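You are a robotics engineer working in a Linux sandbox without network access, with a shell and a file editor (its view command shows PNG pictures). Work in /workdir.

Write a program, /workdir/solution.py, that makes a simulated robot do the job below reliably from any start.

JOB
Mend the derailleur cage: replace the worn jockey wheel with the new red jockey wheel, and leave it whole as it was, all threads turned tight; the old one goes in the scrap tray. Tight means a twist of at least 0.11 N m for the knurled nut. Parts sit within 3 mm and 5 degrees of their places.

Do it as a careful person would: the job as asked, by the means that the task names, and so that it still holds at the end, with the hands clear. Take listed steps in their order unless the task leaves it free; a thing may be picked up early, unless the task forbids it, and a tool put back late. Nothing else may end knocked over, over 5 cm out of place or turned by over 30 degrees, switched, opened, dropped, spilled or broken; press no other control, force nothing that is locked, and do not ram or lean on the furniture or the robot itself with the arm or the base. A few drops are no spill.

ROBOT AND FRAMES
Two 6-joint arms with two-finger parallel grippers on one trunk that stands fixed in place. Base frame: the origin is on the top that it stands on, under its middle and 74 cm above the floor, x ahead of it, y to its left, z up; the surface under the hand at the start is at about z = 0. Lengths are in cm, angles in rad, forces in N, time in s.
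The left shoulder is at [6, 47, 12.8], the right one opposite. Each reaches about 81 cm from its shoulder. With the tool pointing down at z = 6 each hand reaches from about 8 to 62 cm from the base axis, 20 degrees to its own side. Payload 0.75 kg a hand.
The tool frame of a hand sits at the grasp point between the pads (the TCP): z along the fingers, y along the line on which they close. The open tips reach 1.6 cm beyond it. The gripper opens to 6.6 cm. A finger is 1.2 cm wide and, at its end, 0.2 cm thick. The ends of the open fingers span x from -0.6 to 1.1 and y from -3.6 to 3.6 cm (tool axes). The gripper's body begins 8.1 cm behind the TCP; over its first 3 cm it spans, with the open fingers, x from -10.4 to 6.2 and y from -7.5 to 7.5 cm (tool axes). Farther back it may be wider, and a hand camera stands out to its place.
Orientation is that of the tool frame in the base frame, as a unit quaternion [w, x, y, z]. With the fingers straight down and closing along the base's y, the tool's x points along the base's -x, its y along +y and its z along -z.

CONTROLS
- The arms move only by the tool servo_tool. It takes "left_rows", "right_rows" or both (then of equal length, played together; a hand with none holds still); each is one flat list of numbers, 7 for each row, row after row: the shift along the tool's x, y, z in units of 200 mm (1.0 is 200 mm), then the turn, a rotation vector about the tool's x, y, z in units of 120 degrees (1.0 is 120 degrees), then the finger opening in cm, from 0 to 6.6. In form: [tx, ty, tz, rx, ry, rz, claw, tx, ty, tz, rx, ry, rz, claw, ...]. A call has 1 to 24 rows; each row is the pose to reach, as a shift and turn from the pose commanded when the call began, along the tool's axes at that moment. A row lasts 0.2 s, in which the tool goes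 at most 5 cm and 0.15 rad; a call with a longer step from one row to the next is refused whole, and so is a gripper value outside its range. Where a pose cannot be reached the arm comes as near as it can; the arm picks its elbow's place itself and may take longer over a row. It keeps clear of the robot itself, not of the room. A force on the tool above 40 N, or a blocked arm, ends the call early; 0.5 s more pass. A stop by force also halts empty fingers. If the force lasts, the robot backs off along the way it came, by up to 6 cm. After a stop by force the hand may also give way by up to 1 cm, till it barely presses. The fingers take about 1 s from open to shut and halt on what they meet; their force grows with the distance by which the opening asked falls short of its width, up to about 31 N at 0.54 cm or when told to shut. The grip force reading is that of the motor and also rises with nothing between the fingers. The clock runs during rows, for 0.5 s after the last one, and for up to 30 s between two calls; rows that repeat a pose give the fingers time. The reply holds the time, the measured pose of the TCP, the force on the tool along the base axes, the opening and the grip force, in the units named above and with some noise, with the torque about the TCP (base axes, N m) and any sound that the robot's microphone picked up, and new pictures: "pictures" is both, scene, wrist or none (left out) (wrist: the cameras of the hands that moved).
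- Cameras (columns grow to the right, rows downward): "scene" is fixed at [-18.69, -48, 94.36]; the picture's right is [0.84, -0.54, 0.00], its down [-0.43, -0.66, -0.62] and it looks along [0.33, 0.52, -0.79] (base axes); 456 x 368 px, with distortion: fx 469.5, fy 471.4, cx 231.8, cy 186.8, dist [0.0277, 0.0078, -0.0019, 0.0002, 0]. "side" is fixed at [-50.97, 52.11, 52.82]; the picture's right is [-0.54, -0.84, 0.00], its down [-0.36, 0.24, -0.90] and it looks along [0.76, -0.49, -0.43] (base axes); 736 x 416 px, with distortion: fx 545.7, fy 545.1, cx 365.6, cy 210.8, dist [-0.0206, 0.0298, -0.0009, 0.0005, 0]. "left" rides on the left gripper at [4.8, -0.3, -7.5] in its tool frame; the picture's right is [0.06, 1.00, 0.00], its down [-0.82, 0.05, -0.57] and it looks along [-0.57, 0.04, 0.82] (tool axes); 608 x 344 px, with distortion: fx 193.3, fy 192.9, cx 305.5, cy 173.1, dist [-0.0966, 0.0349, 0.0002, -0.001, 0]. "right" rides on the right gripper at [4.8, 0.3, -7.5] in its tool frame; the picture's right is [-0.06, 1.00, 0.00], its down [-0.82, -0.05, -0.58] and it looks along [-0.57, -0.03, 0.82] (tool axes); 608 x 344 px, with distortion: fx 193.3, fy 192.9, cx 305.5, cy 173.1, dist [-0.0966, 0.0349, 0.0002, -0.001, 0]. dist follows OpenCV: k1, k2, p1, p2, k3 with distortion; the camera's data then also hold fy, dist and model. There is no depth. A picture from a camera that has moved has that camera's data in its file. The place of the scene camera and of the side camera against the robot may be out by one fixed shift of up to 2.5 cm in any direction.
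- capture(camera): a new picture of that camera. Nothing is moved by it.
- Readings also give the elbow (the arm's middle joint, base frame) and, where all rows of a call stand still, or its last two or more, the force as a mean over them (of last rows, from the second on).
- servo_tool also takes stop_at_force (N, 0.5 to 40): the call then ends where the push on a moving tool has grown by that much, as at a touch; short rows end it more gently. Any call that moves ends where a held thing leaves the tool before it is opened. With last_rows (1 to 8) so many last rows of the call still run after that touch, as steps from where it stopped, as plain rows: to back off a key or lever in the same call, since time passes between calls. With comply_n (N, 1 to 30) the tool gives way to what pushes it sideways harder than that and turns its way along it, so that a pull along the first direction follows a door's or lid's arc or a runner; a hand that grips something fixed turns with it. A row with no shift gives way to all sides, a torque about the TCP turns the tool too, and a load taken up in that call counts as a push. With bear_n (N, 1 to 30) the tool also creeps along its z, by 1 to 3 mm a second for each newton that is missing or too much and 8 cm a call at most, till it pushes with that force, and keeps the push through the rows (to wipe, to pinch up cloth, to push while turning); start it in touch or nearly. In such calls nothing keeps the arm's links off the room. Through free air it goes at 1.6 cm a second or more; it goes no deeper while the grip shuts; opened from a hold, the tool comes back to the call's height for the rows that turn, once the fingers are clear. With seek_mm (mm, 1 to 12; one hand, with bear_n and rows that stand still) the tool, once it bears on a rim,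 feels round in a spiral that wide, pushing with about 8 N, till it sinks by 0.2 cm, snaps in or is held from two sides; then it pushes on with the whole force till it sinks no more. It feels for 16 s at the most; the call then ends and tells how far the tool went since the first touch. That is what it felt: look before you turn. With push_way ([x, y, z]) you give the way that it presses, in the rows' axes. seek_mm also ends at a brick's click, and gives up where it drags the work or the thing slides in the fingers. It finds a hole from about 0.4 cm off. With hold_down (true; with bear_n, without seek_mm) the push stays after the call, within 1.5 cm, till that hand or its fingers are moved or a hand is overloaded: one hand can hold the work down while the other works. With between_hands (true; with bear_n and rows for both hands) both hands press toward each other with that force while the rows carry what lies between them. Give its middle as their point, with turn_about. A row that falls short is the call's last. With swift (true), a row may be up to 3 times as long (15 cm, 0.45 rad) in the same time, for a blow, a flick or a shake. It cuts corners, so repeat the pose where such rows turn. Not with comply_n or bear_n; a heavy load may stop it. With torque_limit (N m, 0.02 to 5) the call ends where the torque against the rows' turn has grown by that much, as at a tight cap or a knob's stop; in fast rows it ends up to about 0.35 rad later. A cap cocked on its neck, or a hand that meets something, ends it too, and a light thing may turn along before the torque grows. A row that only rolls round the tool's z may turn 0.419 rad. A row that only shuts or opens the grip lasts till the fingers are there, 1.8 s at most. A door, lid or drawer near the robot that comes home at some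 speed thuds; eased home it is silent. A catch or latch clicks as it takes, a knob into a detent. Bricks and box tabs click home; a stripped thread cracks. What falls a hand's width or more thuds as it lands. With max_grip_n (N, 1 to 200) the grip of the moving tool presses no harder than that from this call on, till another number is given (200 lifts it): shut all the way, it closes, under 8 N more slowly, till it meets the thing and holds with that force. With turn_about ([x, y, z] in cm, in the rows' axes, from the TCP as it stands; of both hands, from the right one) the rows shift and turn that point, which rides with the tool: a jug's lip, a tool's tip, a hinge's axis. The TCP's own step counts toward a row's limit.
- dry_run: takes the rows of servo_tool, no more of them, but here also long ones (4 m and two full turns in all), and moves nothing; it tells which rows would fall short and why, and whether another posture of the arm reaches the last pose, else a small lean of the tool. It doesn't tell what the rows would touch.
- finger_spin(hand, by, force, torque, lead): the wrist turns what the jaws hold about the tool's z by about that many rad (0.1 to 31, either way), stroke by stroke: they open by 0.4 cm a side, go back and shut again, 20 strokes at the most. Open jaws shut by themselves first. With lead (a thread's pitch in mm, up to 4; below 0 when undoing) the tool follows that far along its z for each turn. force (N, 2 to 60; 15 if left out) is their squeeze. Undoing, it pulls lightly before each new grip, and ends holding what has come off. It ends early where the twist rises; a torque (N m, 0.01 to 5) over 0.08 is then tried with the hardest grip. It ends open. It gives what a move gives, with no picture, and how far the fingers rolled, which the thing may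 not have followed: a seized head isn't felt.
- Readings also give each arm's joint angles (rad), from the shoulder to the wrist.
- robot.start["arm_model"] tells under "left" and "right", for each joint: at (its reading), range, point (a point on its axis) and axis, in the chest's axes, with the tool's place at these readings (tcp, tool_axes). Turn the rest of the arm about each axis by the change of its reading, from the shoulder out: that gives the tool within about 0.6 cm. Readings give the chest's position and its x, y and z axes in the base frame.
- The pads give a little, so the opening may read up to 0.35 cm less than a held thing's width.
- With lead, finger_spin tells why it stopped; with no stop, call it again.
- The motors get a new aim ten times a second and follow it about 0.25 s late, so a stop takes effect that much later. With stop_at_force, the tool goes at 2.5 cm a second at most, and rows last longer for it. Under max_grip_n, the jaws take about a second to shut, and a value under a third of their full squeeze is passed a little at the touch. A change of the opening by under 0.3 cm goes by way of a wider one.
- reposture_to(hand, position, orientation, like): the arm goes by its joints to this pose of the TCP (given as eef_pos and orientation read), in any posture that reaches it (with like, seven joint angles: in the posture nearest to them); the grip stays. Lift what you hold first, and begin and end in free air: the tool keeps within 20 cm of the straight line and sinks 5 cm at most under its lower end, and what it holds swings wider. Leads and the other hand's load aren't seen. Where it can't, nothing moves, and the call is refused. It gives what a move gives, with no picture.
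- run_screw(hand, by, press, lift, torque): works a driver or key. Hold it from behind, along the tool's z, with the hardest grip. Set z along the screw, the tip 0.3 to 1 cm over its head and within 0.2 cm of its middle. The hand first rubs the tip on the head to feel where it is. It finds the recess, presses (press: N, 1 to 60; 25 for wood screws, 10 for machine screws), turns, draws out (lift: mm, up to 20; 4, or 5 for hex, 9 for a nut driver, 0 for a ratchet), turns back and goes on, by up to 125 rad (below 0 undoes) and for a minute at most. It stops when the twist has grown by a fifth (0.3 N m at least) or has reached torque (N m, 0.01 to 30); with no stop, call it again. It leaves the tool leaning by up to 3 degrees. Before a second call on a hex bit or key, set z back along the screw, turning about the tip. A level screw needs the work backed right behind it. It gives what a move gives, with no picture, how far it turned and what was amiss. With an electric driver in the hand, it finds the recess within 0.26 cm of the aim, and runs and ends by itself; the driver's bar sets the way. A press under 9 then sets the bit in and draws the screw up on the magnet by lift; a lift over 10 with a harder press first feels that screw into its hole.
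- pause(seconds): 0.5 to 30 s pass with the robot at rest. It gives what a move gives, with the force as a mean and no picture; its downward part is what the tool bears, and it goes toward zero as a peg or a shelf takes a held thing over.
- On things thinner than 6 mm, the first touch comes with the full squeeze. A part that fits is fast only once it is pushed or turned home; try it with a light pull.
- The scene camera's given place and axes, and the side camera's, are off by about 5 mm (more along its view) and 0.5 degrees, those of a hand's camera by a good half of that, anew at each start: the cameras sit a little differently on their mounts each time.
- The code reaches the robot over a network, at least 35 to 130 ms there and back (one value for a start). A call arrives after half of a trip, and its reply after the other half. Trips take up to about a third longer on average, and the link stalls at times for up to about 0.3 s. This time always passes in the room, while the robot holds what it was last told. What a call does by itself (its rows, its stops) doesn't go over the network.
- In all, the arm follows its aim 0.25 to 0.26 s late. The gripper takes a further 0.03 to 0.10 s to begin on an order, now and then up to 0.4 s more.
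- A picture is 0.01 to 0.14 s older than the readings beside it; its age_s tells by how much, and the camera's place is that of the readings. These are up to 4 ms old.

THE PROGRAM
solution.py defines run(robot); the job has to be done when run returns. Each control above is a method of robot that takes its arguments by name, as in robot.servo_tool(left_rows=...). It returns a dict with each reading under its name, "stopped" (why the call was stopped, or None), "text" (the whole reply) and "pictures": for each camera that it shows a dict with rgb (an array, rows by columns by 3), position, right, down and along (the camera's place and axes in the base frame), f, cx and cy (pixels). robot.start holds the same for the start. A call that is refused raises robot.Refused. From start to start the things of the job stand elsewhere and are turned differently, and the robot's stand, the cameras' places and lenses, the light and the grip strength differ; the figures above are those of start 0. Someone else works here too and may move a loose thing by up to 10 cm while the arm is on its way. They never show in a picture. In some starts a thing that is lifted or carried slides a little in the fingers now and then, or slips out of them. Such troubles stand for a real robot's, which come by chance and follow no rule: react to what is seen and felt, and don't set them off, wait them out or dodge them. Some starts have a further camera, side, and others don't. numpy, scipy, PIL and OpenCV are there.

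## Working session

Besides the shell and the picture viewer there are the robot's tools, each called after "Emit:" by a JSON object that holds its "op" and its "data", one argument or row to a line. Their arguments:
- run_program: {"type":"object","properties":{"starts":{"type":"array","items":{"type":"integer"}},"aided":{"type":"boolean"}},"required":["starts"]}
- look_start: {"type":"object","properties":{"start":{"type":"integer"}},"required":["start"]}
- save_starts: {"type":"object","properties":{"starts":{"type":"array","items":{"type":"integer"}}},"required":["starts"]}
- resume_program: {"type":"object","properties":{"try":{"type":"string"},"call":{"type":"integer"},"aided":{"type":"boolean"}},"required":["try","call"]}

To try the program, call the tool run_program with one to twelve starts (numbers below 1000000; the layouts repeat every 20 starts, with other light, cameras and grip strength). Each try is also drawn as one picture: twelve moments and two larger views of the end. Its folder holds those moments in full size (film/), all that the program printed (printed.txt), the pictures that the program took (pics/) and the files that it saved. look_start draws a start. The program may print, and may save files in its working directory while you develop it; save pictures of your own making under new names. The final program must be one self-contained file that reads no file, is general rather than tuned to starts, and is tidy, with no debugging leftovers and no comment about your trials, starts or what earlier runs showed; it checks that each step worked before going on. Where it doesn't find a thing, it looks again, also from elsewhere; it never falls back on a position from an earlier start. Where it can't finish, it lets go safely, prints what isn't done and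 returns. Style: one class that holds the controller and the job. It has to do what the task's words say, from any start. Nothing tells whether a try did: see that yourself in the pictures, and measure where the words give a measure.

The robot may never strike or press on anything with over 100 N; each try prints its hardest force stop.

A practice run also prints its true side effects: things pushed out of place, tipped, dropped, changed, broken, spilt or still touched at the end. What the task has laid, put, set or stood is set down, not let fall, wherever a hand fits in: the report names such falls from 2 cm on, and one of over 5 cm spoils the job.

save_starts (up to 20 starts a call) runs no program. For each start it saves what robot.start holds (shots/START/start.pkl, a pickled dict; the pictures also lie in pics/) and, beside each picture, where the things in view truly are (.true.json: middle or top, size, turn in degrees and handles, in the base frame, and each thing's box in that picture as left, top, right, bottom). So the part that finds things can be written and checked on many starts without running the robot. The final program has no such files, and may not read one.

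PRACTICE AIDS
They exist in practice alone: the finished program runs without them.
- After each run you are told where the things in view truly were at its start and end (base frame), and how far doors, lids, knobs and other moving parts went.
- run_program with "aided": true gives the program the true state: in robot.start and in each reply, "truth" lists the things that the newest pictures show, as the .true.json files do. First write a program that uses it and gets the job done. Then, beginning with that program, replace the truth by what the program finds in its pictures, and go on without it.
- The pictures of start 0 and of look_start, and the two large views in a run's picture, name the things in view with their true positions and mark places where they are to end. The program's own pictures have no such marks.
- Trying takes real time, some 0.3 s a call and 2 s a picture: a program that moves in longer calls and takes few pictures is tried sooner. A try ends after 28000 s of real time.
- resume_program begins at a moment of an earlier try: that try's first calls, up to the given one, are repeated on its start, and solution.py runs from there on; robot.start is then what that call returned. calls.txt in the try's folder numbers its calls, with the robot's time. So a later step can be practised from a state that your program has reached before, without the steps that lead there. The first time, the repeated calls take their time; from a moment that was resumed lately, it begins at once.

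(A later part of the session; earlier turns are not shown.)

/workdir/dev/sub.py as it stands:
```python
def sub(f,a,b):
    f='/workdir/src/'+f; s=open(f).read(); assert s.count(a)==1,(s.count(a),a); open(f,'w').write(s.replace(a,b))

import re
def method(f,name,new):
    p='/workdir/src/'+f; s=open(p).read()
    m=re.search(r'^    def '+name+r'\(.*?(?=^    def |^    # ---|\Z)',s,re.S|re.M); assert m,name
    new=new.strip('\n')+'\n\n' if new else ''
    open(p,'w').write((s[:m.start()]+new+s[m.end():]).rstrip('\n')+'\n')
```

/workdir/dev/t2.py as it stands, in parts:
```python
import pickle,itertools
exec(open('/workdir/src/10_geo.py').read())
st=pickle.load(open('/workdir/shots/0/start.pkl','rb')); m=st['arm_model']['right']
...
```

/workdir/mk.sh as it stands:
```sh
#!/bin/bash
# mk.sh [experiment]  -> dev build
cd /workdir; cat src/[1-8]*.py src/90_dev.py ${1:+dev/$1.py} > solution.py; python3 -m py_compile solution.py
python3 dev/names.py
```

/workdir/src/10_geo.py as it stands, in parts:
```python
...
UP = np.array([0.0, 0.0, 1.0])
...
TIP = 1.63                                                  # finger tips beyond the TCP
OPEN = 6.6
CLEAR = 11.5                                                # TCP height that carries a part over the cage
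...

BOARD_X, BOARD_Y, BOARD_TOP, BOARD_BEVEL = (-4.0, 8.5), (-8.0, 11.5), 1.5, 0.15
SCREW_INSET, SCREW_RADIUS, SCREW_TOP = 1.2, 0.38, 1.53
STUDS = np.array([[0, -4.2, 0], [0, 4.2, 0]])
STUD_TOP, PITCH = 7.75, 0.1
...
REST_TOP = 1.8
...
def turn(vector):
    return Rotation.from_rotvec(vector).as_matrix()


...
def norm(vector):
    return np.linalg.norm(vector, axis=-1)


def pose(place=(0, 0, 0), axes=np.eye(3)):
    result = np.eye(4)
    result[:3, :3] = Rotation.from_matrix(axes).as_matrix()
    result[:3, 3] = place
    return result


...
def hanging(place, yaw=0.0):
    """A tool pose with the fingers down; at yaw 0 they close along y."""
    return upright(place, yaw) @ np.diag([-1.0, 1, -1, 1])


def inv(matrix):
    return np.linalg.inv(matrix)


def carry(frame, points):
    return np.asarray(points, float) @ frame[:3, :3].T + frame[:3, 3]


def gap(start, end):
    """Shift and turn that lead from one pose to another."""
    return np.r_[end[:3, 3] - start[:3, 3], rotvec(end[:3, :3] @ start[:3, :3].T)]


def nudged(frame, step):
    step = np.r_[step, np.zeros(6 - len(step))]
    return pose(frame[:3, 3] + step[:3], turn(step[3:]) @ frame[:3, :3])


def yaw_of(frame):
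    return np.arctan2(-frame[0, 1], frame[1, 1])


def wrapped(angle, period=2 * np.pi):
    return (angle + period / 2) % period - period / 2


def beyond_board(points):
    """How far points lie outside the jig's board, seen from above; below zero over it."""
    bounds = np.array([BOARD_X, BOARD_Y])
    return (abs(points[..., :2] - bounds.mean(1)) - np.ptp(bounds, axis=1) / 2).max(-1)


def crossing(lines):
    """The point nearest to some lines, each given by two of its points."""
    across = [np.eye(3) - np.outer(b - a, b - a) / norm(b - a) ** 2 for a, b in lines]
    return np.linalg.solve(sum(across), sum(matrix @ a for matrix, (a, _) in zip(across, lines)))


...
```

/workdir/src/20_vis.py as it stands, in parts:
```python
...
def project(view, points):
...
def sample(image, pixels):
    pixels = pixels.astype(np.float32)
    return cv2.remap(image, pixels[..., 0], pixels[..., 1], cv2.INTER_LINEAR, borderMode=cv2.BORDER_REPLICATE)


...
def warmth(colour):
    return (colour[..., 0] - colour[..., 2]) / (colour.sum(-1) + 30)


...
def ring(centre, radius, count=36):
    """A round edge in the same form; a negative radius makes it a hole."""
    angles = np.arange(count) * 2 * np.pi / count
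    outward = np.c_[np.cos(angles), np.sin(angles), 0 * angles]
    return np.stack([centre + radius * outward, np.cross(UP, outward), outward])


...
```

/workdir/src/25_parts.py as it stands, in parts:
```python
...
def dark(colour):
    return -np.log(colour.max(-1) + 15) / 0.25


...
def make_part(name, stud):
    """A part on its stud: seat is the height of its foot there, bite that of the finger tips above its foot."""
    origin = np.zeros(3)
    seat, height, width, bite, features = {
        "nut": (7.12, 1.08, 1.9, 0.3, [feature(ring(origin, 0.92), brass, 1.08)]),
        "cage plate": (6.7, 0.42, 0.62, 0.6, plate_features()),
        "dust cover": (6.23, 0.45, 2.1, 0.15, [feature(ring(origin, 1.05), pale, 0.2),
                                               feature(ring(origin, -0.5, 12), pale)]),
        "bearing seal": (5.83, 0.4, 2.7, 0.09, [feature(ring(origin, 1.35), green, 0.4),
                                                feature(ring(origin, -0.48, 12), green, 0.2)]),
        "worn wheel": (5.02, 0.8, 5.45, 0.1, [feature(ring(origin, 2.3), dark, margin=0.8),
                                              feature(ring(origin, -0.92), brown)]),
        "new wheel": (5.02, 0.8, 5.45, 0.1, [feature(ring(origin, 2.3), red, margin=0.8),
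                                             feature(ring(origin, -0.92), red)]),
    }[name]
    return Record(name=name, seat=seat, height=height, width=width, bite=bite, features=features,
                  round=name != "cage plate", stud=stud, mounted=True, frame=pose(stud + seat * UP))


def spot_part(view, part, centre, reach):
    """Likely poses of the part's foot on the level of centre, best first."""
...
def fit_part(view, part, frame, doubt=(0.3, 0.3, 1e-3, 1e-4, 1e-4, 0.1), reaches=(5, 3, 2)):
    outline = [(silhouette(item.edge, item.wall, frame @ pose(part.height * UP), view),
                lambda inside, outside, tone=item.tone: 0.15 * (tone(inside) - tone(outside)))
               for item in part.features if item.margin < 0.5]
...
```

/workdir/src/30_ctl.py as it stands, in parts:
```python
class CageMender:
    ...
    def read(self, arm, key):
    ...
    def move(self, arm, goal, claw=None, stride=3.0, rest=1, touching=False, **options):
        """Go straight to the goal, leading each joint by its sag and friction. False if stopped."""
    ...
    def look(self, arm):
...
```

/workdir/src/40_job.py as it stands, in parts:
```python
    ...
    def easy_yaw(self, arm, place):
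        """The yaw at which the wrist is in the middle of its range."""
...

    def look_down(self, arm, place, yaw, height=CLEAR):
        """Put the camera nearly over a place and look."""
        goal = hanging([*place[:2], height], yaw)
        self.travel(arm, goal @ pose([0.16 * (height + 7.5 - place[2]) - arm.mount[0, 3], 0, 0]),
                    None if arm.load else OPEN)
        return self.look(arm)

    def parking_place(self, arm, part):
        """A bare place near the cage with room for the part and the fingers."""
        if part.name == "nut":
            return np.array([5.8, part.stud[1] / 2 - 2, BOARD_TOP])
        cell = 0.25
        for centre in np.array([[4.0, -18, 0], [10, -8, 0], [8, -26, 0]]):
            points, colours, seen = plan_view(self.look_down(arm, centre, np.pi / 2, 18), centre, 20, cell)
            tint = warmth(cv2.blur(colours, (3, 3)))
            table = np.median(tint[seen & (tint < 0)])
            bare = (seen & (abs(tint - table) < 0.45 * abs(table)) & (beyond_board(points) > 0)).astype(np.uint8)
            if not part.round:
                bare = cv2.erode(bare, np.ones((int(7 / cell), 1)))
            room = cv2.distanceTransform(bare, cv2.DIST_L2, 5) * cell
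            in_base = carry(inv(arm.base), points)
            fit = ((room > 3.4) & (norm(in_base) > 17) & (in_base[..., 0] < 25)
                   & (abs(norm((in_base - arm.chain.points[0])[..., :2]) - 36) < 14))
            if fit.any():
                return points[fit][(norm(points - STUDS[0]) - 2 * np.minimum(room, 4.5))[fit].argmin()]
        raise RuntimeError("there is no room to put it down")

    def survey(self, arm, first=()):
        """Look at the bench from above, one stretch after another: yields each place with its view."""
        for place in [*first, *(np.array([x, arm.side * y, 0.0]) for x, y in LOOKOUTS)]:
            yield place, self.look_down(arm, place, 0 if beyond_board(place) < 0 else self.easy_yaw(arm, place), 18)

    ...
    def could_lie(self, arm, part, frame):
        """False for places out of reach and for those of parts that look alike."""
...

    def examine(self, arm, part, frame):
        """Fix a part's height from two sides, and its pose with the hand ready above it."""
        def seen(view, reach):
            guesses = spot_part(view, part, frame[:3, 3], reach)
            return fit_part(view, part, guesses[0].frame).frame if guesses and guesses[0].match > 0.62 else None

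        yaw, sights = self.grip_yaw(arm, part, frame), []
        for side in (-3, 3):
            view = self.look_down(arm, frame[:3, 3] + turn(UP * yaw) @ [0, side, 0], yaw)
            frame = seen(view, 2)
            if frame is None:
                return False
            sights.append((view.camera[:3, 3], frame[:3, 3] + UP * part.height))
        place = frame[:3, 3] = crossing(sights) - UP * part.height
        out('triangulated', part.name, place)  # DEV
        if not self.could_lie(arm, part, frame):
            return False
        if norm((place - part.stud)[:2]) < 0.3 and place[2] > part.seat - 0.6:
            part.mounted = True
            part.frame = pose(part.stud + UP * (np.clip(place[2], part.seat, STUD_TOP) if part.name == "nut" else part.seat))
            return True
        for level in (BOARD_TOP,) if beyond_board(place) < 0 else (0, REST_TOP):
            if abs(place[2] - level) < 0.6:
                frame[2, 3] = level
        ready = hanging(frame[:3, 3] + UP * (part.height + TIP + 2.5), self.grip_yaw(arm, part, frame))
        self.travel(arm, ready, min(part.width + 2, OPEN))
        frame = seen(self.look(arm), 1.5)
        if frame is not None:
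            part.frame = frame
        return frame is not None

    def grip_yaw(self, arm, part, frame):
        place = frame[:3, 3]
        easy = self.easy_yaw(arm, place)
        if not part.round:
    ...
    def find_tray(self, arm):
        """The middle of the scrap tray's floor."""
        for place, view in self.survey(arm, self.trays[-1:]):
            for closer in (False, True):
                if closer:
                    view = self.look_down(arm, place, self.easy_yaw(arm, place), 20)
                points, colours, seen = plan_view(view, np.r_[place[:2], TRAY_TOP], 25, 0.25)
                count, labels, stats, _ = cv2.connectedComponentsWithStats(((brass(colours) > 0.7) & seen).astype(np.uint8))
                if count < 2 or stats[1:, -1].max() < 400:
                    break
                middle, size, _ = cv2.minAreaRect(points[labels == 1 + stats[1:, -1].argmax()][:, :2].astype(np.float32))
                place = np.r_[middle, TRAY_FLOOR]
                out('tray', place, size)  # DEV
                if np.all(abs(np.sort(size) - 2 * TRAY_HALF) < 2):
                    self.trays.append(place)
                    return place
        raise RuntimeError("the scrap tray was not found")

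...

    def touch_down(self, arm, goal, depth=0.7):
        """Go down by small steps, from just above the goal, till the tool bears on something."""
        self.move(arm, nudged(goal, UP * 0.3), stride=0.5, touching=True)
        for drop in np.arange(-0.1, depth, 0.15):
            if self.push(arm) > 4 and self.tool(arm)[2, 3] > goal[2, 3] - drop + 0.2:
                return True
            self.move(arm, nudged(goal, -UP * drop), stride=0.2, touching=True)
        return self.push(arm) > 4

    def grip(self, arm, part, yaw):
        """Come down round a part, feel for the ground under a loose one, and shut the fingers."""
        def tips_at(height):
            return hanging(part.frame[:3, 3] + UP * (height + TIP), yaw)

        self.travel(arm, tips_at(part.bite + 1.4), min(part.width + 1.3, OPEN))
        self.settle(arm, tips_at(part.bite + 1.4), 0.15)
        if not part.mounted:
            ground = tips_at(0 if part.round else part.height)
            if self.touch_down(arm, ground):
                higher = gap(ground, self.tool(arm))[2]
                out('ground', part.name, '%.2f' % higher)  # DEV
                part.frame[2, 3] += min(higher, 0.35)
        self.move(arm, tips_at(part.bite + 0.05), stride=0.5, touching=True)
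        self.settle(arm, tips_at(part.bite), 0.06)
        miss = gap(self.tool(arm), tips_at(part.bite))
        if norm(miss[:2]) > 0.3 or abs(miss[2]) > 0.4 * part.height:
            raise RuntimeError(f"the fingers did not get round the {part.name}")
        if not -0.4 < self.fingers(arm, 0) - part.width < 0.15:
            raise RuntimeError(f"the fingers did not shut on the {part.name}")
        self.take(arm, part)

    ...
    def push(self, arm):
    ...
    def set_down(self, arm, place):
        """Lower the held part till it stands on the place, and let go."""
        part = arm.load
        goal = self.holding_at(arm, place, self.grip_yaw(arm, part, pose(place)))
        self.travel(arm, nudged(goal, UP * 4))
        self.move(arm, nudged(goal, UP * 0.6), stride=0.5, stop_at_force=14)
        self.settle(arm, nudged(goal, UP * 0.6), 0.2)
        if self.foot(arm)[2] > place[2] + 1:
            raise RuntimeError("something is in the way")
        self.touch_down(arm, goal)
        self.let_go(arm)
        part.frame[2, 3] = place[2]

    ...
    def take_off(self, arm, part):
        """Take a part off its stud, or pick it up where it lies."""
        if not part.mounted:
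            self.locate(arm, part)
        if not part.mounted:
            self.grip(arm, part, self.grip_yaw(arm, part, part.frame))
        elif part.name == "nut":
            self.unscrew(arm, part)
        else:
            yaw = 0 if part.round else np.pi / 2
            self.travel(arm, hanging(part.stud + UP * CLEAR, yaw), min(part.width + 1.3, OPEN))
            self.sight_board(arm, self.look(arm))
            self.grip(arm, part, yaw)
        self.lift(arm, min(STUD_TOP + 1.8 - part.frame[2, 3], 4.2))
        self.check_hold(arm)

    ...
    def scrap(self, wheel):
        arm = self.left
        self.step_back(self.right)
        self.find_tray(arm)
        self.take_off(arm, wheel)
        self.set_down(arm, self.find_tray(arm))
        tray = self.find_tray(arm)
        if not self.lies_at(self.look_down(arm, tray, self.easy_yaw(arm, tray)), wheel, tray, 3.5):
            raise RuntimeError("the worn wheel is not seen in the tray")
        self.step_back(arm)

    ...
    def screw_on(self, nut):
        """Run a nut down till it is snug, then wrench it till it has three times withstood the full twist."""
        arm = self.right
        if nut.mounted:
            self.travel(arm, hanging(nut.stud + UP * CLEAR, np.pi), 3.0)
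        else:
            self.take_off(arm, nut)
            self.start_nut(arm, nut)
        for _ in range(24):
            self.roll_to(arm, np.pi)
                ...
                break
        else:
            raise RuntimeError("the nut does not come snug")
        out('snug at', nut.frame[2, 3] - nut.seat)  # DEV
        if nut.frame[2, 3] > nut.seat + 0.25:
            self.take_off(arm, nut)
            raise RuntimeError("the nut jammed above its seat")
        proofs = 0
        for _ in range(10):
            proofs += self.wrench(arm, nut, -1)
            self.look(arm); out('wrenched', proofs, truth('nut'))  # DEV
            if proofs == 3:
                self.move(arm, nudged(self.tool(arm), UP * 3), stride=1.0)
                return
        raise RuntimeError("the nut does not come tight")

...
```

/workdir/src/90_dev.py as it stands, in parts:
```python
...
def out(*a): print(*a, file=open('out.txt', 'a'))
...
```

View /workdir/v/a.png

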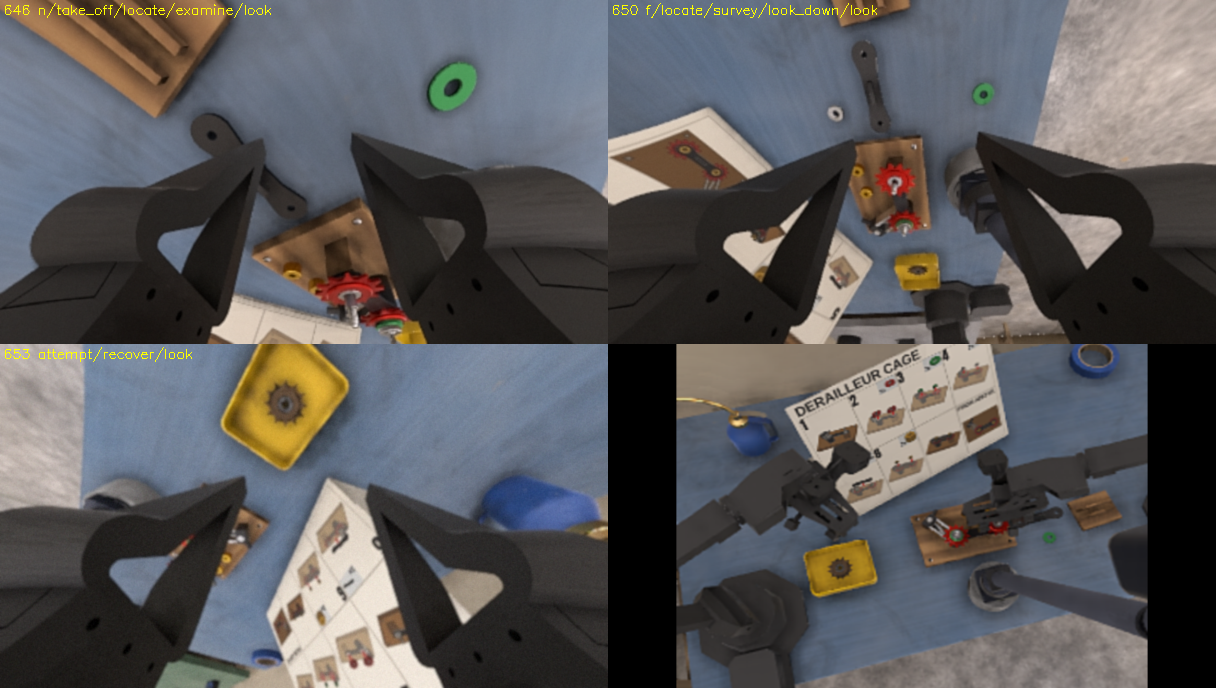

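```bash
cd /workdir && python3 - <<'E'
exec(open('dev/sub.py').read())
J='40_job.py'
sub('10_geo.py','''BOARD_X, BOARD_Y,''','''# The gripper's body is a cross as seen from above: points along its bars, in the tool frame.
BODY = [[x, 0, 0] for x in (-10.4, -8, -5, -2, 3, 6.2)] + [[x, y, 0] for x in (-1, 1) for y in (-7.5, -4, 4, 7.5)]

BOARD_X, BOARD_Y,''')
method(J,'travel','''
    def travel(self, arm, goal, claw=None, within=1.5):
        """Go to the goal over the top of the cage and round the robot's trunk."""
        tool = self.tool(arm)
        if norm(gap(tool, goal)[:2]) > 1 or norm(gap(tool, goal)[3:]) > 0.1:
            start, end = (nudged(frame, UP * max(CLEAR - frame[2, 3], 0)) for frame in (tool, goal))
            if tool[2, 3] < CLEAR - 0.5:
                self.move(arm, start, stride=1.5)
            way = gap(start, end)[:3]
            shares = np.linspace(0, 1, 11)
            outward = (start[:3, 3] + shares[:, None] * way - arm.base[:3, 3]) * [1, 1, 0]
            k = norm(outward).argmin()
            if 0 < shares[k] < 1 and norm(outward[k]) < 13.5:
                self.move(arm, hanging(start[:3, 3] + shares[k] * way + outward[k] * (15 / norm(outward[k]) - 1),
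                                       yaw_of(start) + shares[k] * wrapped(yaw_of(end) - yaw_of(start))))
            self.move(arm, end, claw)
        if not self.move(arm, goal, claw, stride=1.5, rest=2) or norm(gap(self.tool(arm), goal)[:3]) > within:
            raise RuntimeError(f"the {arm.name} hand did not get there")
''')
sub(J,'''            if 0 < shares[k] < 1 and norm(outward[k]) < 13.5:''','''            if norm(outward[k]) < min(13.5, *norm(outward[[0, -1]]) - 0.8):''')
method(J,'look_down','''
    def free_yaw(self, arm, place, choices=None, trouble=lambda yaw: 0):
        """A yaw that is easy on the wrist and keeps the hand off the trunk and the back of the bench."""
        easy = self.easy_yaw(arm, place)
        liked = 0 if beyond_board(place) < 0 and choices is None else easy
        inward = (arm.base[:3, 3] - place)[:2]

        def awkwardness(yaw):
            body = carry(inv(arm.base) @ hanging(place, yaw), BODY)
            behind = norm(inward) < 16 and arm.side * (np.arctan2(inward[1], inward[0]) - yaw) > 0
            return (abs(yaw - liked) + max(0, 6.5 - norm(body[:, :2]).min()) ** 2 / 2 + 5 * behind
                    + max(0, body[:, 0].max() - 30) + trouble(yaw))

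        return min(-arm.side * np.arange(-2, 11) * np.pi / 12 if choices is None else choices, key=awkwardness)

    def look_down(self, arm, place, yaw=None, height=CLEAR):
        """Put the camera nearly over a place and look."""
        goal = hanging([*place[:2], height], self.free_yaw(arm, place) if yaw is None else yaw)
        self.travel(arm, goal @ pose([0.16 * (height + 7.5 - place[2]) - arm.mount[0, 3], 0, 0]),
                    None if arm.load else OPEN, within=6)
        return self.look(arm)
''')
sub(J,'self.look_down(arm, place, 0 if beyond_board(place) < 0 else self.easy_yaw(arm, place), 18)','self.look_down(arm, place, height=18)')
sub(J,'self.look_down(arm, place, self.easy_yaw(arm, place), 20)','self.look_down(arm, place, height=20)')
sub(J,'self.look_down(arm, tray, self.easy_yaw(arm, tray))','self.look_down(arm, tray)')
method(J,'grip_yaw','''
    def grip_yaw(self, arm, part, frame, view=None):
        """The yaw to take a part at; given a view, one where the ground beside it is bare."""
        place = frame[:3, 3]
        if not part.round:
            middle = -arm.side * np.pi / 3
            return self.free_yaw(arm, place, middle + wrapped(yaw_of(frame) + np.array([-0.5, 0.5]) * np.pi - middle))
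        if view is None:
            return self.free_yaw(arm, place)
        ground = np.median(sample(view.image, project(view, ring(place, part.width / 2 + 0.7)[:1]))[0], axis=0)
        prints = [[x, side * (part.width / 2 + y), 0] for x in (-0.4, 0.3, 1.1) for y in (0.4, 0.8, 1.2) for side in (-1, 1)]

        def clutter(yaw):
            colours = sample(view.image, project(view, carry(hanging(place, yaw), [prints])))[0]
            return 8 * np.mean((abs(warmth(colours) - warmth(ground)) > 0.08) | (abs(dark(colours) - dark(ground)) > 2.5))

        return self.free_yaw(arm, place, trouble=clutter)
''')
method(J,'examine','''
    def examine(self, arm, part, frame):
        """Fix a part's height from two sides, and its pose with the hand ready above it."""
        def seen(view, reach):
            guesses = spot_part(view, part, frame[:3, 3], reach)
            return fit_part(view, part, guesses[0].frame).frame if guesses and guesses[0].match > 0.62 else None

        yaw, sights = self.grip_yaw(arm, part, frame), []
        aside = turn(UP * yaw)[:, 1]
        aside *= np.sign(aside @ (carry(arm.base, [18, 14 * arm.side, 0]) - frame[:3, 3]))
        for shift in (5, 0):
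            view = self.look_down(arm, frame[:3, 3] + shift * aside, yaw)
            frame = seen(view, 2.5)
            if frame is None:
                return False
            sights.append((view.camera[:3, 3], frame[:3, 3] + UP * part.height))
        place = frame[:3, 3] = crossing(sights) - UP * part.height
        out('triangulated', part.name, place)  # DEV
        if not self.could_lie(arm, part, frame):
            return False
        if norm((place - part.stud)[:2]) < 0.3 and place[2] > part.seat - 0.6:
            part.mounted = True
            part.frame = pose(part.stud + UP * (np.clip(place[2], part.seat, STUD_TOP) if part.name == "nut" else part.seat))
            return True
        for level in (BOARD_TOP,) if beyond_board(place) < 0 else (0, REST_TOP):
            if abs(place[2] - level) < 0.6:
                frame[2, 3] = level
        part.yaw = self.grip_yaw(arm, part, frame, view)
        self.travel(arm, hanging(frame[:3, 3] + UP * (part.height + TIP + 2.5), part.yaw), min(part.width + 2, OPEN))
        frame = seen(self.look(arm), 1.5)
        if frame is not None:
            part.frame = frame
        return frame is not None
''')
sub(J,'self.grip(arm, part, self.grip_yaw(arm, part, part.frame))','self.grip(arm, part, part.yaw)')
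sub('25_parts.py','frame=pose(stud + seat * UP))','frame=pose(stud + seat * UP), yaw=0.0)')
sub(J,'''            if self.touch_down(arm, ground):
                higher = gap(ground, self.tool(arm))[2]
                out('ground', part.name, '%.2f' % higher)  # DEV
                part.frame[2, 3] += min(higher, 0.35)
''','''            if self.touch_down(arm, ground, 0.3):
                out('ground', part.name, '%.2f' % gap(ground, self.tool(arm))[2])  # DEV
                part.frame[2, 3] += min(gap(ground, self.tool(arm))[2], 0.35)
''')
method(J,'touch_down','''
    def touch_down(self, arm, goal, beyond):
        """Go down by small steps till the tool bears on something, at most so far beyond the goal."""
        self.move(arm, nudged(goal, UP * 0.3), stride=0.5, touching=True)
        for depth in np.arange(-0.1, beyond + 0.6, 0.15):
            above = gap(goal, self.tool(arm))[2]
            if self.push(arm) > 4 and above > 0.2 - depth:
                return True
            if above < -beyond:
                break
            self.move(arm, nudged(goal, -UP * depth), stride=0.2, touching=True)
        return False
''')
sub(J,'self.touch_down(arm, goal)\n','self.touch_down(arm, goal, 0.6)\n')
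sub(J,'''                return points[fit][(norm(points - STUDS[0]) - 2 * np.minimum(room, 4.5))[fit].argmin()]''',
'''                merit = 2 * np.minimum(room, 4.5) + 2 * np.minimum(norm(in_base), 22) - norm(points - STUDS[0])
                return points[fit][merit[fit].argmax()]''')
sub(J,'three times withstood','twice withstood'); sub(J,'proofs == 3','proofs == 2'); sub(J,'''        for _ in range(10):
            proofs''','''        for _ in range(12):
            proofs''')
E
./mk.sh
```

```text
(no output)
```

Emit:
{"op": "run_program", "data": {
  "starts": [4,7,8,9,10,11,12,13,14,16],
  "aided": true
}}

```text
start 4: the program ran to its end; ended at 1466 s after 1132 calls; force stops 0; side effects: none; picture: runs/026_start4/film.png
truly, at the start (base frame, cm): red jockey wheel middle [12.0, 4.2, 5.4], turned -90.0 degrees; bearing seal middle [12.0, 4.2, 6.0], turned -90.0 degrees; dust cover middle [12.0, 4.2, 6.4], turned -90.0 degrees; red jockey wheel middle [11.8, -26.6, 2.2], turned -85.0 degrees; bearing seal middle [12.0, -4.2, 6.0], turned -90.0 degrees; cage plate middle [12.0, 0.0, 7.3], turned -90.0 degrees; knurled nut middle [12.0, 4.2, 7.7], turned -90.0 degrees; knurled nut middle [12.0, -4.2, 7.7], turned -90.0 degrees; worn jockey wheel middle [12.0, -4.2, 5.4], turned -90.0 degrees; scrap tray top [12.0, 28.0, 0.4], turned -90.0 degrees; leaflet middle [38.7, 7.0, 13.3], turned -72.0 degrees; oil can middle [49.8, 43.1, 9.3], turned -104.0 degrees; scrap tray middle [12.0, 28.0, 1.5], turned -90.0 degrees; wheel rest middle [11.8, -26.6, 0.9], turned -85.0 degrees
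truly, at the end (base frame, cm): red jockey wheel middle [12.0, 4.2, 5.4], turned -90.0 degrees; bearing seal middle [12.0, 4.2, 6.0], turned -90.0 degrees; dust cover middle [12.0, 4.2, 6.4], turned -90.0 degrees; red jockey wheel middle [12.0, -4.2, 5.4], turned -132.0 degrees; bearing seal middle [12.0, -4.2, 6.0], turned -165.0 degrees; cage plate middle [12.1, 0.0, 7.3], turned -90.0 degrees; knurled nut middle [12.0, 4.2, 7.6], turned -56.0 degrees; knurled nut middle [12.0, -4.2, 7.7], turned -2.0 degrees; worn jockey wheel middle [12.0, 28.0, 0.8], turned -165.0 degrees; scrap tray top [12.0, 27.9, 0.4], turned -90.0 degrees; scrap tray middle [12.0, 27.9, 1.5], turned -90.0 degrees; wheel rest middle [11.6, -26.7, 0.9], turned -87.0 degrees; leaflet middle [38.7, 7.0, 13.3], turned -72.0 degrees; oil can middle [49.8, 43.1, 9.3], turned -104.0 degrees; masking tape middle [52.2, -43.0, 1.3], turned -76.0 degrees
The cage is mended.
calls 1133 pics 83 cpu 22

start 7: the program ran to its end; ended at 1462 s after 1102 calls; force stops 0; side effects: none; picture: runs/026_start7/film.png
truly, at the start (base frame, cm): red jockey wheel middle [12.0, -0.8, 5.4], turned -90.0 degrees; bearing seal middle [12.0, -0.8, 6.0], turned -90.0 degrees; red jockey wheel middle [16.5, -24.2, 2.2], turned -67.0 degrees; bearing seal middle [12.0, -9.2, 6.0], turned -90.0 degrees; cage plate middle [12.0, -5.0, 7.3], turned -90.0 degrees; knurled nut middle [12.0, -0.8, 7.7], turned -90.0 degrees; knurled nut middle [12.0, -9.2, 7.7], turned -90.0 degrees; worn jockey wheel middle [12.0, -9.2, 5.4], turned -90.0 degrees; scrap tray top [12.0, 23.0, 0.4], turned -90.0 degrees; leaflet middle [42.8, -12.8, 13.3], turned -76.0 degrees; wheel rest middle [16.5, -24.2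, 0.9], turned -67.0 degrees; scrap tray middle [12.0, 23.0, 1.5], turned -90.0 degrees; oil can middle [49.8, 38.0, 9.3], turned -104.0 degrees; masking tape middle [52.2, -48.0, 1.3], turned -76.0 degrees
truly, at the end (base frame, cm): red jockey wheel middle [12.0, -0.8, 5.4], turned -90.0 degrees; bearing seal middle [12.0, -0.8, 6.0], turned -90.0 degrees; red jockey wheel middle [12.0, -9.2, 5.4], turned -126.0 degrees; bearing seal middle [12.0, -9.2, 6.0], turned -90.0 degrees; cage plate middle [12.0, -5.1, 7.3], turned -90.0 degrees; knurled nut middle [12.0, -0.8, 7.6], turned -74.0 degrees; knurled nut middle [12.0, -9.2, 7.6], turned -74.0 degrees; worn jockey wheel middle [12.1, 23.2, 0.8], turned -165.0 degrees; scrap tray top [12.1, 23.0, 0.4], turned -90.0 degrees; wheel rest middle [16.5, -24.2, 0.9], turned -67.0 degrees; scrap tray middle [12.1, 23.0, 1.5], turned -90.0 degrees; leaflet middle [42.8, -12.8, 13.3], turned -76.0 degrees; oil can middle [49.8, 38.0, 9.3], turned -104.0 degrees
The cage is mended.
calls 1103 pics 82 cpu 22

start 8: the program ran to its end; ended at 762 s after 592 calls; force stops 7, the hardest at 50 N; side effects: cage wheel worn was dropped, not set down; picture: runs/026_start8/film.png
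truly, at the start (base frame, cm): red jockey wheel middle [12.0, 4.2, 5.4], turned -90.0 degrees; bearing seal middle [12.0, 4.2, 6.0], turned -90.0 degrees; red jockey wheel middle [10.0, -26.8, 2.2], turned -73.0 degrees; bearing seal middle [12.0, -4.2, 6.0], turned -90.0 degrees; dust cover middle [12.0, -4.2, 6.4], turned -90.0 degrees; cage plate middle [12.0, 0.0, 7.3], turned -90.0 degrees; knurled nut middle [12.0, 4.2, 7.7], turned -90.0 degrees; knurled nut middle [12.0, -4.2, 7.7], turned -90.0 degrees; worn jockey wheel middle [12.0, -4.2, 5.4], turned -90.0 degrees; scrap tray top [12.0, 28.0, 0.4], turned -90.0 degrees; leaflet middle [36.8, 6.5, 13.3], turned -105.0 degrees; oil can middle [49.8, 43.0, 9.3], turned -104.0 degrees; scrap tray middle [12.0, 28.0, 1.5], turned -90.0 degrees; wheel rest middle [10.0, -26.8, 0.9], turned -73.0 degrees
truly, at the end (base frame, cm): red jockey wheel middle [12.0, 4.2, 5.4], turned -90.0 degrees; bearing seal middle [12.0, 4.2, 6.0], turned -90.0 degrees; dust cover middle [12.0, 4.2, 6.4], turned -90.0 degrees; red jockey wheel middle [10.0, -26.8, 2.2], turned -73.0 degrees; bearing seal middle [11.5, -16.7, 0.2], turned -15.0 degrees; dust cover middle [21.9, -15.5, 0.2], turned -30.0 degrees; cage plate middle [16.8, -15.6, 0.7], turned -91.0 degrees; knurled nut middle [17.9, 0.1, 2.0], turned 175.0 degrees; knurled nut middle [17.9, -4.1, 2.0], turned 176.0 degrees; worn jockey wheel middle [10.7, 22.2, 0.8], turned -172.0 degrees; scrap tray top [12.8, 25.5, 0.4], turned -91.0 degrees; scrap tray middle [12.8, 25.5, 1.5], turned -91.0 degrees; wheel rest middle [10.0, -26.8, 0.9], turned -73.0 degrees; leaflet middle [36.8, 6.5, 13.3], turned -105.0 degrees; oil can middle [49.8, 43.0, 9.3], turned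 -104.0 degrees; masking tape middle [52.2, -43.0, 1.3], turned -76.0 degrees
482 Trouble while trying to put the worn wheel in the scrap tray: the worn wheel slipped out of the fingers.
501 Trouble while trying to put the worn wheel in the scrap tray: the left hand did not get there.
520 Trouble while trying to put the worn wheel in the scrap tray: the left hand did not get there.
542 Trouble while trying to put the worn wheel in the scrap tray: the fingers did not shut on the worn wheel.
562 Trouble while trying to put the worn wheel in the scrap tray: the left hand did not get there.
586 Trouble while trying to put the worn wheel in the scrap tray: the fingers did not get round the worn wheel.
Not done: put the worn wheel in the scrap tray; put the new wheel on; put the bearing seal on; put the dust cover on; put the cage plate on; screw a nut on tight; screw a nut on tight
calls 593 pics 73 cpu 14

start 9: the program ran to its end; ended at 1518 s after 1089 calls; force stops 0; side effects: none; picture: runs/026_start9/film.png
truly, at the start (base frame, cm): red jockey wheel middle [12.0, 4.2, 5.4], turned -90.0 degrees; bearing seal middle [12.0, 4.2, 6.0], turned -90.0 degrees; dust cover middle [12.0, 4.2, 6.4], turned -90.0 degrees; red jockey wheel middle [20.0, -17.6, 2.2], turned -96.0 degrees; bearing seal middle [12.0, -4.2, 6.0], turned -90.0 degrees; cage plate middle [12.0, 0.0, 7.3], turned -90.0 degrees; knurled nut middle [12.0, 4.2, 7.7], turned -90.0 degrees; knurled nut middle [12.0, -4.2, 7.7], turned -90.0 degrees; worn jockey wheel middle [12.0, -4.2, 5.4], turned -90.0 degrees; scrap tray top [12.0, 28.0, 0.4], turned -90.0 degrees; leaflet middle [43.4, -11.2, 13.3], turned -82.0 degrees; wheel rest middle [20.0, -17.6, 0.9], turned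 -96.0 degrees; oil can middle [49.8, 43.1, 9.3], turned -104.0 degrees; scrap tray middle [12.0, 28.0, 1.5], turned -90.0 degrees
truly, at the end (base frame, cm): red jockey wheel middle [12.0, 4.2, 5.4], turned -90.0 degrees; bearing seal middle [12.0, 4.2, 6.0], turned -90.0 degrees; dust cover middle [12.0, 4.2, 6.4], turned -90.0 degrees; red jockey wheel middle [12.0, -4.2, 5.4], turned -129.0 degrees; bearing seal middle [12.0, -4.2, 6.0], turned -98.0 degrees; cage plate middle [12.0, 0.0, 7.3], turned -90.0 degrees; knurled nut middle [12.0, 4.2, 7.6], turned -94.0 degrees; knurled nut middle [12.0, -4.2, 7.6], turned -73.0 degrees; worn jockey wheel middle [11.9, 28.1, 0.8], turned -172.0 degrees; scrap tray top [11.9, 28.1, 0.4], turned -90.0 degrees; scrap tray middle [11.9, 28.1, 1.5], turned -90.0 degrees; wheel rest middle [19.6, -17.6, 0.9], turned -99.0 degrees; leaflet middle [43.4, -11.2, 13.3], turned -82.0 degrees; oil can middle [49.8, 43.1, 9.3], turned -104.0 degrees; masking tape middle [52.2, -43.0, 1.3], turned -76.0 degrees
The cage is mended.
calls 1090 pics 82 cpu 22

start 10: the program ran to its end; ended at 1691 s after 1258 calls; force stops 0; side effects: none; picture: runs/026_start10/film.png
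truly, at the start (base frame, cm): red jockey wheel middle [12.0, 4.2, 5.4], turned -90.0 degrees; bearing seal middle [12.0, 4.2, 6.0], turned -90.0 degrees; red jockey wheel middle [16.3, -24.7, 2.2], turned -64.0 degrees; bearing seal middle [12.0, -4.2, 6.0], turned -90.0 degrees; cage plate middle [12.0, 0.0, 7.3], turned -90.0 degrees; knurled nut middle [12.0, 4.2, 7.7], turned -90.0 degrees; knurled nut middle [12.0, -4.2, 7.7], turned -90.0 degrees; worn jockey wheel middle [12.0, -4.2, 5.4], turned -90.0 degrees; scrap tray top [12.0, 28.0, 0.4], turned -90.0 degrees; leaflet middle [41.1, -5.8, 13.3], turned -104.0 degrees; wheel rest middle [16.3, -24.7, 0.9], turned -64.0 degrees; scrap tray middle [12.0, 28.0, 1.5], turned -90.0 degrees; oil can middle [49.8, 43.1, 9.3], turned -104.0 degrees
truly, at the end (base frame, cm): red jockey wheel middle [12.0, 4.2, 5.4], turned -90.0 degrees; bearing seal middle [12.0, 4.2, 6.0], turned -90.0 degrees; red jockey wheel middle [12.0, -4.2, 5.4], turned -123.0 degrees; bearing seal middle [12.0, -4.2, 6.0], turned -90.0 degrees; cage plate middle [12.0, -0.1, 7.3], turned -90.0 degrees; knurled nut middle [12.0, 4.2, 7.6], turned -74.0 degrees; knurled nut middle [12.0, -4.2, 7.6], turned -69.0 degrees; worn jockey wheel middle [12.2, 27.7, 0.8], turned -165.0 degrees; scrap tray top [12.1, 27.9, 0.4], turned -90.0 degrees; wheel rest middle [16.3, -24.6, 0.9], turned -64.0 degrees; scrap tray middle [12.1, 27.9, 1.5], turned -90.0 degrees; leaflet middle [41.1, -5.8, 13.3], turned -104.0 degrees; oil can middle [49.8, 43.1, 9.3], turned -104.0 degrees; masking tape middle [52.2, -43.0, 1.3], turned -76.0 degrees
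431 Trouble while trying to take the cage plate off: the fingers did not get round the cage plate.
The cage is mended.
calls 1259 pics 86 cpu 25

start 11: the program ran to its end; ended at 1378 s after 1052 calls; force stops 0; side effects: none; picture: runs/026_start11/film.png
truly, at the start (base frame, cm): red jockey wheel middle [12.0, 4.2, 5.4], turned -90.0 degrees; bearing seal middle [12.0, 4.2, 6.0], turned -90.0 degrees; dust cover middle [12.0, 4.2, 6.4], turned -90.0 degrees; red jockey wheel middle [12.6, -25.2, 2.2], turned -98.0 degrees; bearing seal middle [12.0, -4.2, 6.0], turned -90.0 degrees; cage plate middle [12.0, 0.0, 7.3], turned -90.0 degrees; knurled nut middle [12.0, 4.2, 7.7], turned -90.0 degrees; knurled nut middle [12.0, -4.2, 7.7], turned -90.0 degrees; worn jockey wheel middle [12.0, -4.2, 5.4], turned -90.0 degrees; scrap tray top [12.0, 28.0, 0.4], turned -90.0 degrees; leaflet middle [40.4, -1.2, 13.3], turned -71.0 degrees; oil can middle [49.8, 43.0, 9.3], turned -104.0 degrees; wheel rest middle [12.6, -25.2, 0.9], turned -98.0 degrees; scrap tray middle [12.0, 28.0, 1.5], turned -90.0 degrees
truly, at the end (base frame, cm): red jockey wheel middle [12.0, 4.2, 5.4], turned -90.0 degrees; bearing seal middle [12.0, 4.2, 6.0], turned -90.0 degrees; dust cover middle [12.0, 4.2, 6.4], turned -90.0 degrees; red jockey wheel middle [12.0, -4.2, 5.4], turned -133.0 degrees; bearing seal middle [12.0, -4.2, 6.0], turned -90.0 degrees; cage plate middle [12.0, -0.1, 7.3], turned -90.0 degrees; knurled nut middle [12.0, 4.2, 7.6], turned -69.0 degrees; knurled nut middle [12.0, -4.2, 7.7], turned -4.0 degrees; worn jockey wheel middle [12.0, 28.1, 0.8], turned -165.0 degrees; scrap tray top [12.1, 27.9, 0.4], turned -90.0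 degrees; scrap tray middle [12.1, 27.9, 1.5], turned -90.0 degrees; wheel rest middle [12.4, -25.0, 0.9], turned -102.0 degrees; leaflet middle [40.4, -1.2, 13.3], turned -71.0 degrees; oil can middle [49.8, 43.0, 9.3], turned -104.0 degrees; masking tape middle [52.2, -43.0, 1.3], turned -76.0 degrees
The cage is mended.
calls 1053 pics 83 cpu 21

start 12: the program ran to its end; ended at 1409 s after 1078 calls; force stops 0; side effects: none; picture: runs/026_start12/film.png
truly, at the start (base frame, cm): red jockey wheel middle [12.0, 4.2, 5.4], turned -90.0 degrees; bearing seal middle [12.0, 4.2, 6.0], turned -90.0 degrees; red jockey wheel middle [19.5, -23.5, 2.2], turned -92.0 degrees; bearing seal middle [12.0, -4.2, 6.0], turned -90.0 degrees; cage plate middle [12.0, 0.0, 7.3], turned -90.0 degrees; knurled nut middle [12.0, 4.2, 7.7], turned -90.0 degrees; knurled nut middle [12.0, -4.2, 7.7], turned -90.0 degrees; worn jockey wheel middle [12.0, -4.2, 5.4], turned -90.0 degrees; scrap tray top [12.0, 28.0, 0.4], turned -90.0 degrees; masking tape middle [52.2, -43.0, 1.3], turned -76.0 degrees; oil can middle [49.8, 43.0, 9.3], turned -104.0 degrees; wheel rest middle [19.5, -23.5, 0.9], turned -92.0 degrees; scrap tray middle [12.0, 28.0, 1.5], turned -90.0 degrees; leaflet middle [44.8, -0.6, 13.3], turned -82.0 degrees
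truly, at the end (base frame, cm): red jockey wheel middle [12.0, 4.2, 5.4], turned -90.0 degrees; bearing seal middle [12.0, 4.2, 6.0], turned -90.0 degrees; red jockey wheel middle [12.0, -4.2, 5.4], turned -137.0 degrees; bearing seal middle [12.0, -4.2, 6.0], turned -90.0 degrees; cage plate middle [12.0, -0.1, 7.3], turned -91.0 degrees; knurled nut middle [12.0, 4.2, 7.6], turned -59.0 degrees; knurled nut middle [12.0, -4.2, 7.6], turned -54.0 degrees; worn jockey wheel middle [12.2, 28.4, 0.8], turned -165.0 degrees; scrap tray top [12.1, 28.2, 0.4], turned -90.0 degrees; scrap tray middle [12.1, 28.2, 1.5], turned -90.0 degrees; wheel rest middle [19.5, -23.5, 0.9], turned -92.0 degrees; oil can middle [49.8, 43.0, 9.3], turned -104.0 degrees; leaflet middle [44.8, -0.6, 13.3], turned -82.0 degrees; masking tape middle [52.2, -43.0, 1.3], turned -76.0 degrees
1022 Trouble while trying to screw a nut on tight: the fingers did not shut on the nut.
The cage is mended.
calls 1079 pics 85 cpu 21

start 13: the program ran to its end; ended at 1359 s after 966 calls; force stops 0; side effects: none; picture: runs/026_start13/film.png
truly, at the start (base frame, cm): red jockey wheel middle [12.0, -0.8, 5.4], turned -90.0 degrees; bearing seal middle [12.0, -0.8, 6.0], turned -90.0 degrees; dust cover middle [12.0, -0.8, 6.4], turned -90.0 degrees; red jockey wheel middle [4.6, -27.4, 2.2], turned -97.0 degrees; bearing seal middle [12.0, -9.2, 6.0], turned -90.0 degrees; cage plate middle [12.0, -5.0, 7.3], turned -90.0 degrees; knurled nut middle [12.0, -0.8, 7.7], turned -90.0 degrees; knurled nut middle [12.0, -9.2, 7.7], turned -90.0 degrees; worn jockey wheel middle [12.0, -9.2, 5.4], turned -90.0 degrees; scrap tray top [12.0, 23.0, 0.4], turned -90.0 degrees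; leaflet middle [40.0, -6.1, 13.3], turned -100.0 degrees; scrap tray middle [12.0, 23.0, 1.5], turned -90.0 degrees; oil can middle [49.8, 38.1, 9.3], turned -104.0 degrees; wheel rest middle [4.6, -27.4, 0.9], turned -97.0 degrees
truly, at the end (base frame, cm): red jockey wheel middle [12.0, -0.8, 5.4], turned -90.0 degrees; bearing seal middle [12.0, -0.8, 6.0], turned -90.0 degrees; dust cover middle [12.0, -0.8, 6.4], turned -90.0 degrees; red jockey wheel middle [12.0, -9.2, 5.4], turned 128.0 degrees; bearing seal middle [12.0, -9.2, 6.0], turned -90.0 degrees; cage plate middle [12.0, -5.0, 7.3], turned -90.0 degrees; knurled nut middle [12.0, -0.8, 7.6], turned -74.0 degrees; knurled nut middle [12.0, -9.2, 7.6], turned -70.0 degrees; worn jockey wheel middle [12.1, 23.0, 0.8], turned -165.0 degrees; scrap tray top [12.0, 23.1, 0.4], turned -90.0 degrees; scrap tray middle [12.0, 23.1, 1.5], turned -90.0 degrees; wheel rest middle [4.6, -27.4, 0.9], turned -97.0 degrees; leaflet middle [40.0, -6.1, 13.3], turned -100.0 degrees; oil can middle [49.8, 38.1, 9.3], turned -104.0 degrees
The cage is mended.
calls 967 pics 84 cpu 21

start 14: the program ran to its end; ended at 1347 s after 1032 calls; force stops 1, the hardest at 40 N; side effects: none; picture: runs/026_start14/film.png
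truly, at the start (base frame, cm): red jockey wheel middle [12.0, 4.2, 5.4], turned -90.0 degrees; bearing seal middle [12.0, 4.2, 6.0], turned -90.0 degrees; red jockey wheel middle [5.3, -24.1, 2.2], turned -124.0 degrees; bearing seal middle [12.0, -4.2, 6.0], turned -90.0 degrees; cage plate middle [12.0, 0.0, 7.3], turned -90.0 degrees; knurled nut middle [12.0, 4.2, 7.7], turned -90.0 degrees; knurled nut middle [12.0, -4.2, 7.7], turned -90.0 degrees; worn jockey wheel middle [12.0, -4.2, 5.4], turned -90.0 degrees; scrap tray top [12.0, 28.0, 0.4], turned -90.0 degrees; leaflet middle [38.4, -6.9, 13.3], turned -105.0 degrees; oil can middle [49.8, 43.0, 9.3], turned -104.0 degrees; scrap tray middle [12.0, 28.0, 1.5], turned -90.0 degrees; wheel rest middle [5.3, -24.1, 0.9], turned -124.0 degrees
truly, at the end (base frame, cm): red jockey wheel middle [12.0, 4.2, 5.4], turned -90.0 degrees; bearing seal middle [12.0, 4.2, 6.0], turned -90.0 degrees; red jockey wheel middle [12.0, -4.2, 5.4], turned 134.0 degrees; bearing seal middle [12.0, -4.2, 6.0], turned -89.0 degrees; cage plate middle [12.0, -0.1, 7.3], turned -90.0 degrees; knurled nut middle [12.0, 4.2, 7.6], turned -80.0 degrees; knurled nut middle [12.0, -4.2, 7.6], turned -81.0 degrees; worn jockey wheel middle [12.2, 28.0, 0.8], turned -165.0 degrees; scrap tray top [12.1, 28.0, 0.4], turned -90.0 degrees; scrap tray middle [12.1, 28.0, 1.5], turned -90.0 degrees; wheel rest middle [5.5, -24.2, 0.9], turned -123.0 degrees; leaflet middle [38.4, -6.9, 13.3], turned -105.0 degrees; oil can middle [49.8, 43.0, 9.3], turned -104.0 degrees; masking tape middle [52.2, -43.0, 1.3], turned -76.0 degrees
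The cage is mended.
calls 1033 pics 84 cpu 21

start 16: the program ran to its end; ended at 1517 s after 1126 calls; force stops 0; side effects: none; picture: runs/026_start16/film.png
truly, at the start (base frame, cm): red jockey wheel middle [12.0, 4.2, 5.4], turned -90.0 degrees; bearing seal middle [12.0, 4.2, 6.0], turned -90.0 degrees; red jockey wheel middle [15.4, -20.2, 2.2], turned -124.0 degrees; bearing seal middle [12.0, -4.2, 6.0], turned -90.0 degrees; cage plate middle [12.0, 0.0, 7.3], turned -90.0 degrees; knurled nut middle [12.0, 4.2, 7.7], turned -90.0 degrees; knurled nut middle [12.0, -4.2, 7.7], turned -90.0 degrees; worn jockey wheel middle [12.0, -4.2, 5.4], turned -90.0 degrees; scrap tray top [12.0, 28.0, 0.4], turned -90.0 degrees; leaflet middle [37.2, -10.2, 13.3], turned -87.0 degrees; oil can middle [49.8, 43.1, 9.3], turned -104.0 degrees; scrap tray middle [12.0, 28.0, 1.5], turned -90.0 degrees; wheel rest middle [15.4, -20.2, 0.9], turned -124.0 degrees
truly, at the end (base frame, cm): red jockey wheel middle [12.0, 4.2, 5.4], turned -90.0 degrees; bearing seal middle [12.0, 4.2, 6.0], turned -90.0 degrees; red jockey wheel middle [12.0, -4.2, 5.4], turned 131.0 degrees; bearing seal middle [12.0, -4.2, 6.0], turned -91.0 degrees; cage plate middle [12.0, -0.1, 7.3], turned -90.0 degrees; knurled nut middle [12.0, 4.2, 7.6], turned -76.0 degrees; knurled nut middle [12.0, -4.2, 7.6], turned -90.0 degrees; worn jockey wheel middle [12.2, 28.6, 0.8], turned -166.0 degrees; scrap tray top [12.0, 28.2, 0.4], turned -90.0 degrees; scrap tray middle [12.0, 28.2, 1.5], turned -90.0 degrees; wheel rest middle [15.4, -20.2, 0.9], turned -124.0 degrees; leaflet middle [37.2, -10.2, 13.3], turned -87.0 degrees; oil can middle [49.8, 43.1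, 9.3], turned -104.0 degrees; masking tape middle [52.2, -43.0, 1.3], turned -76.0 degrees
353 Trouble while trying to take the nut off: the nut slipped out of the fingers.
The cage is mended.
calls 1127 pics 94 cpu 23
```

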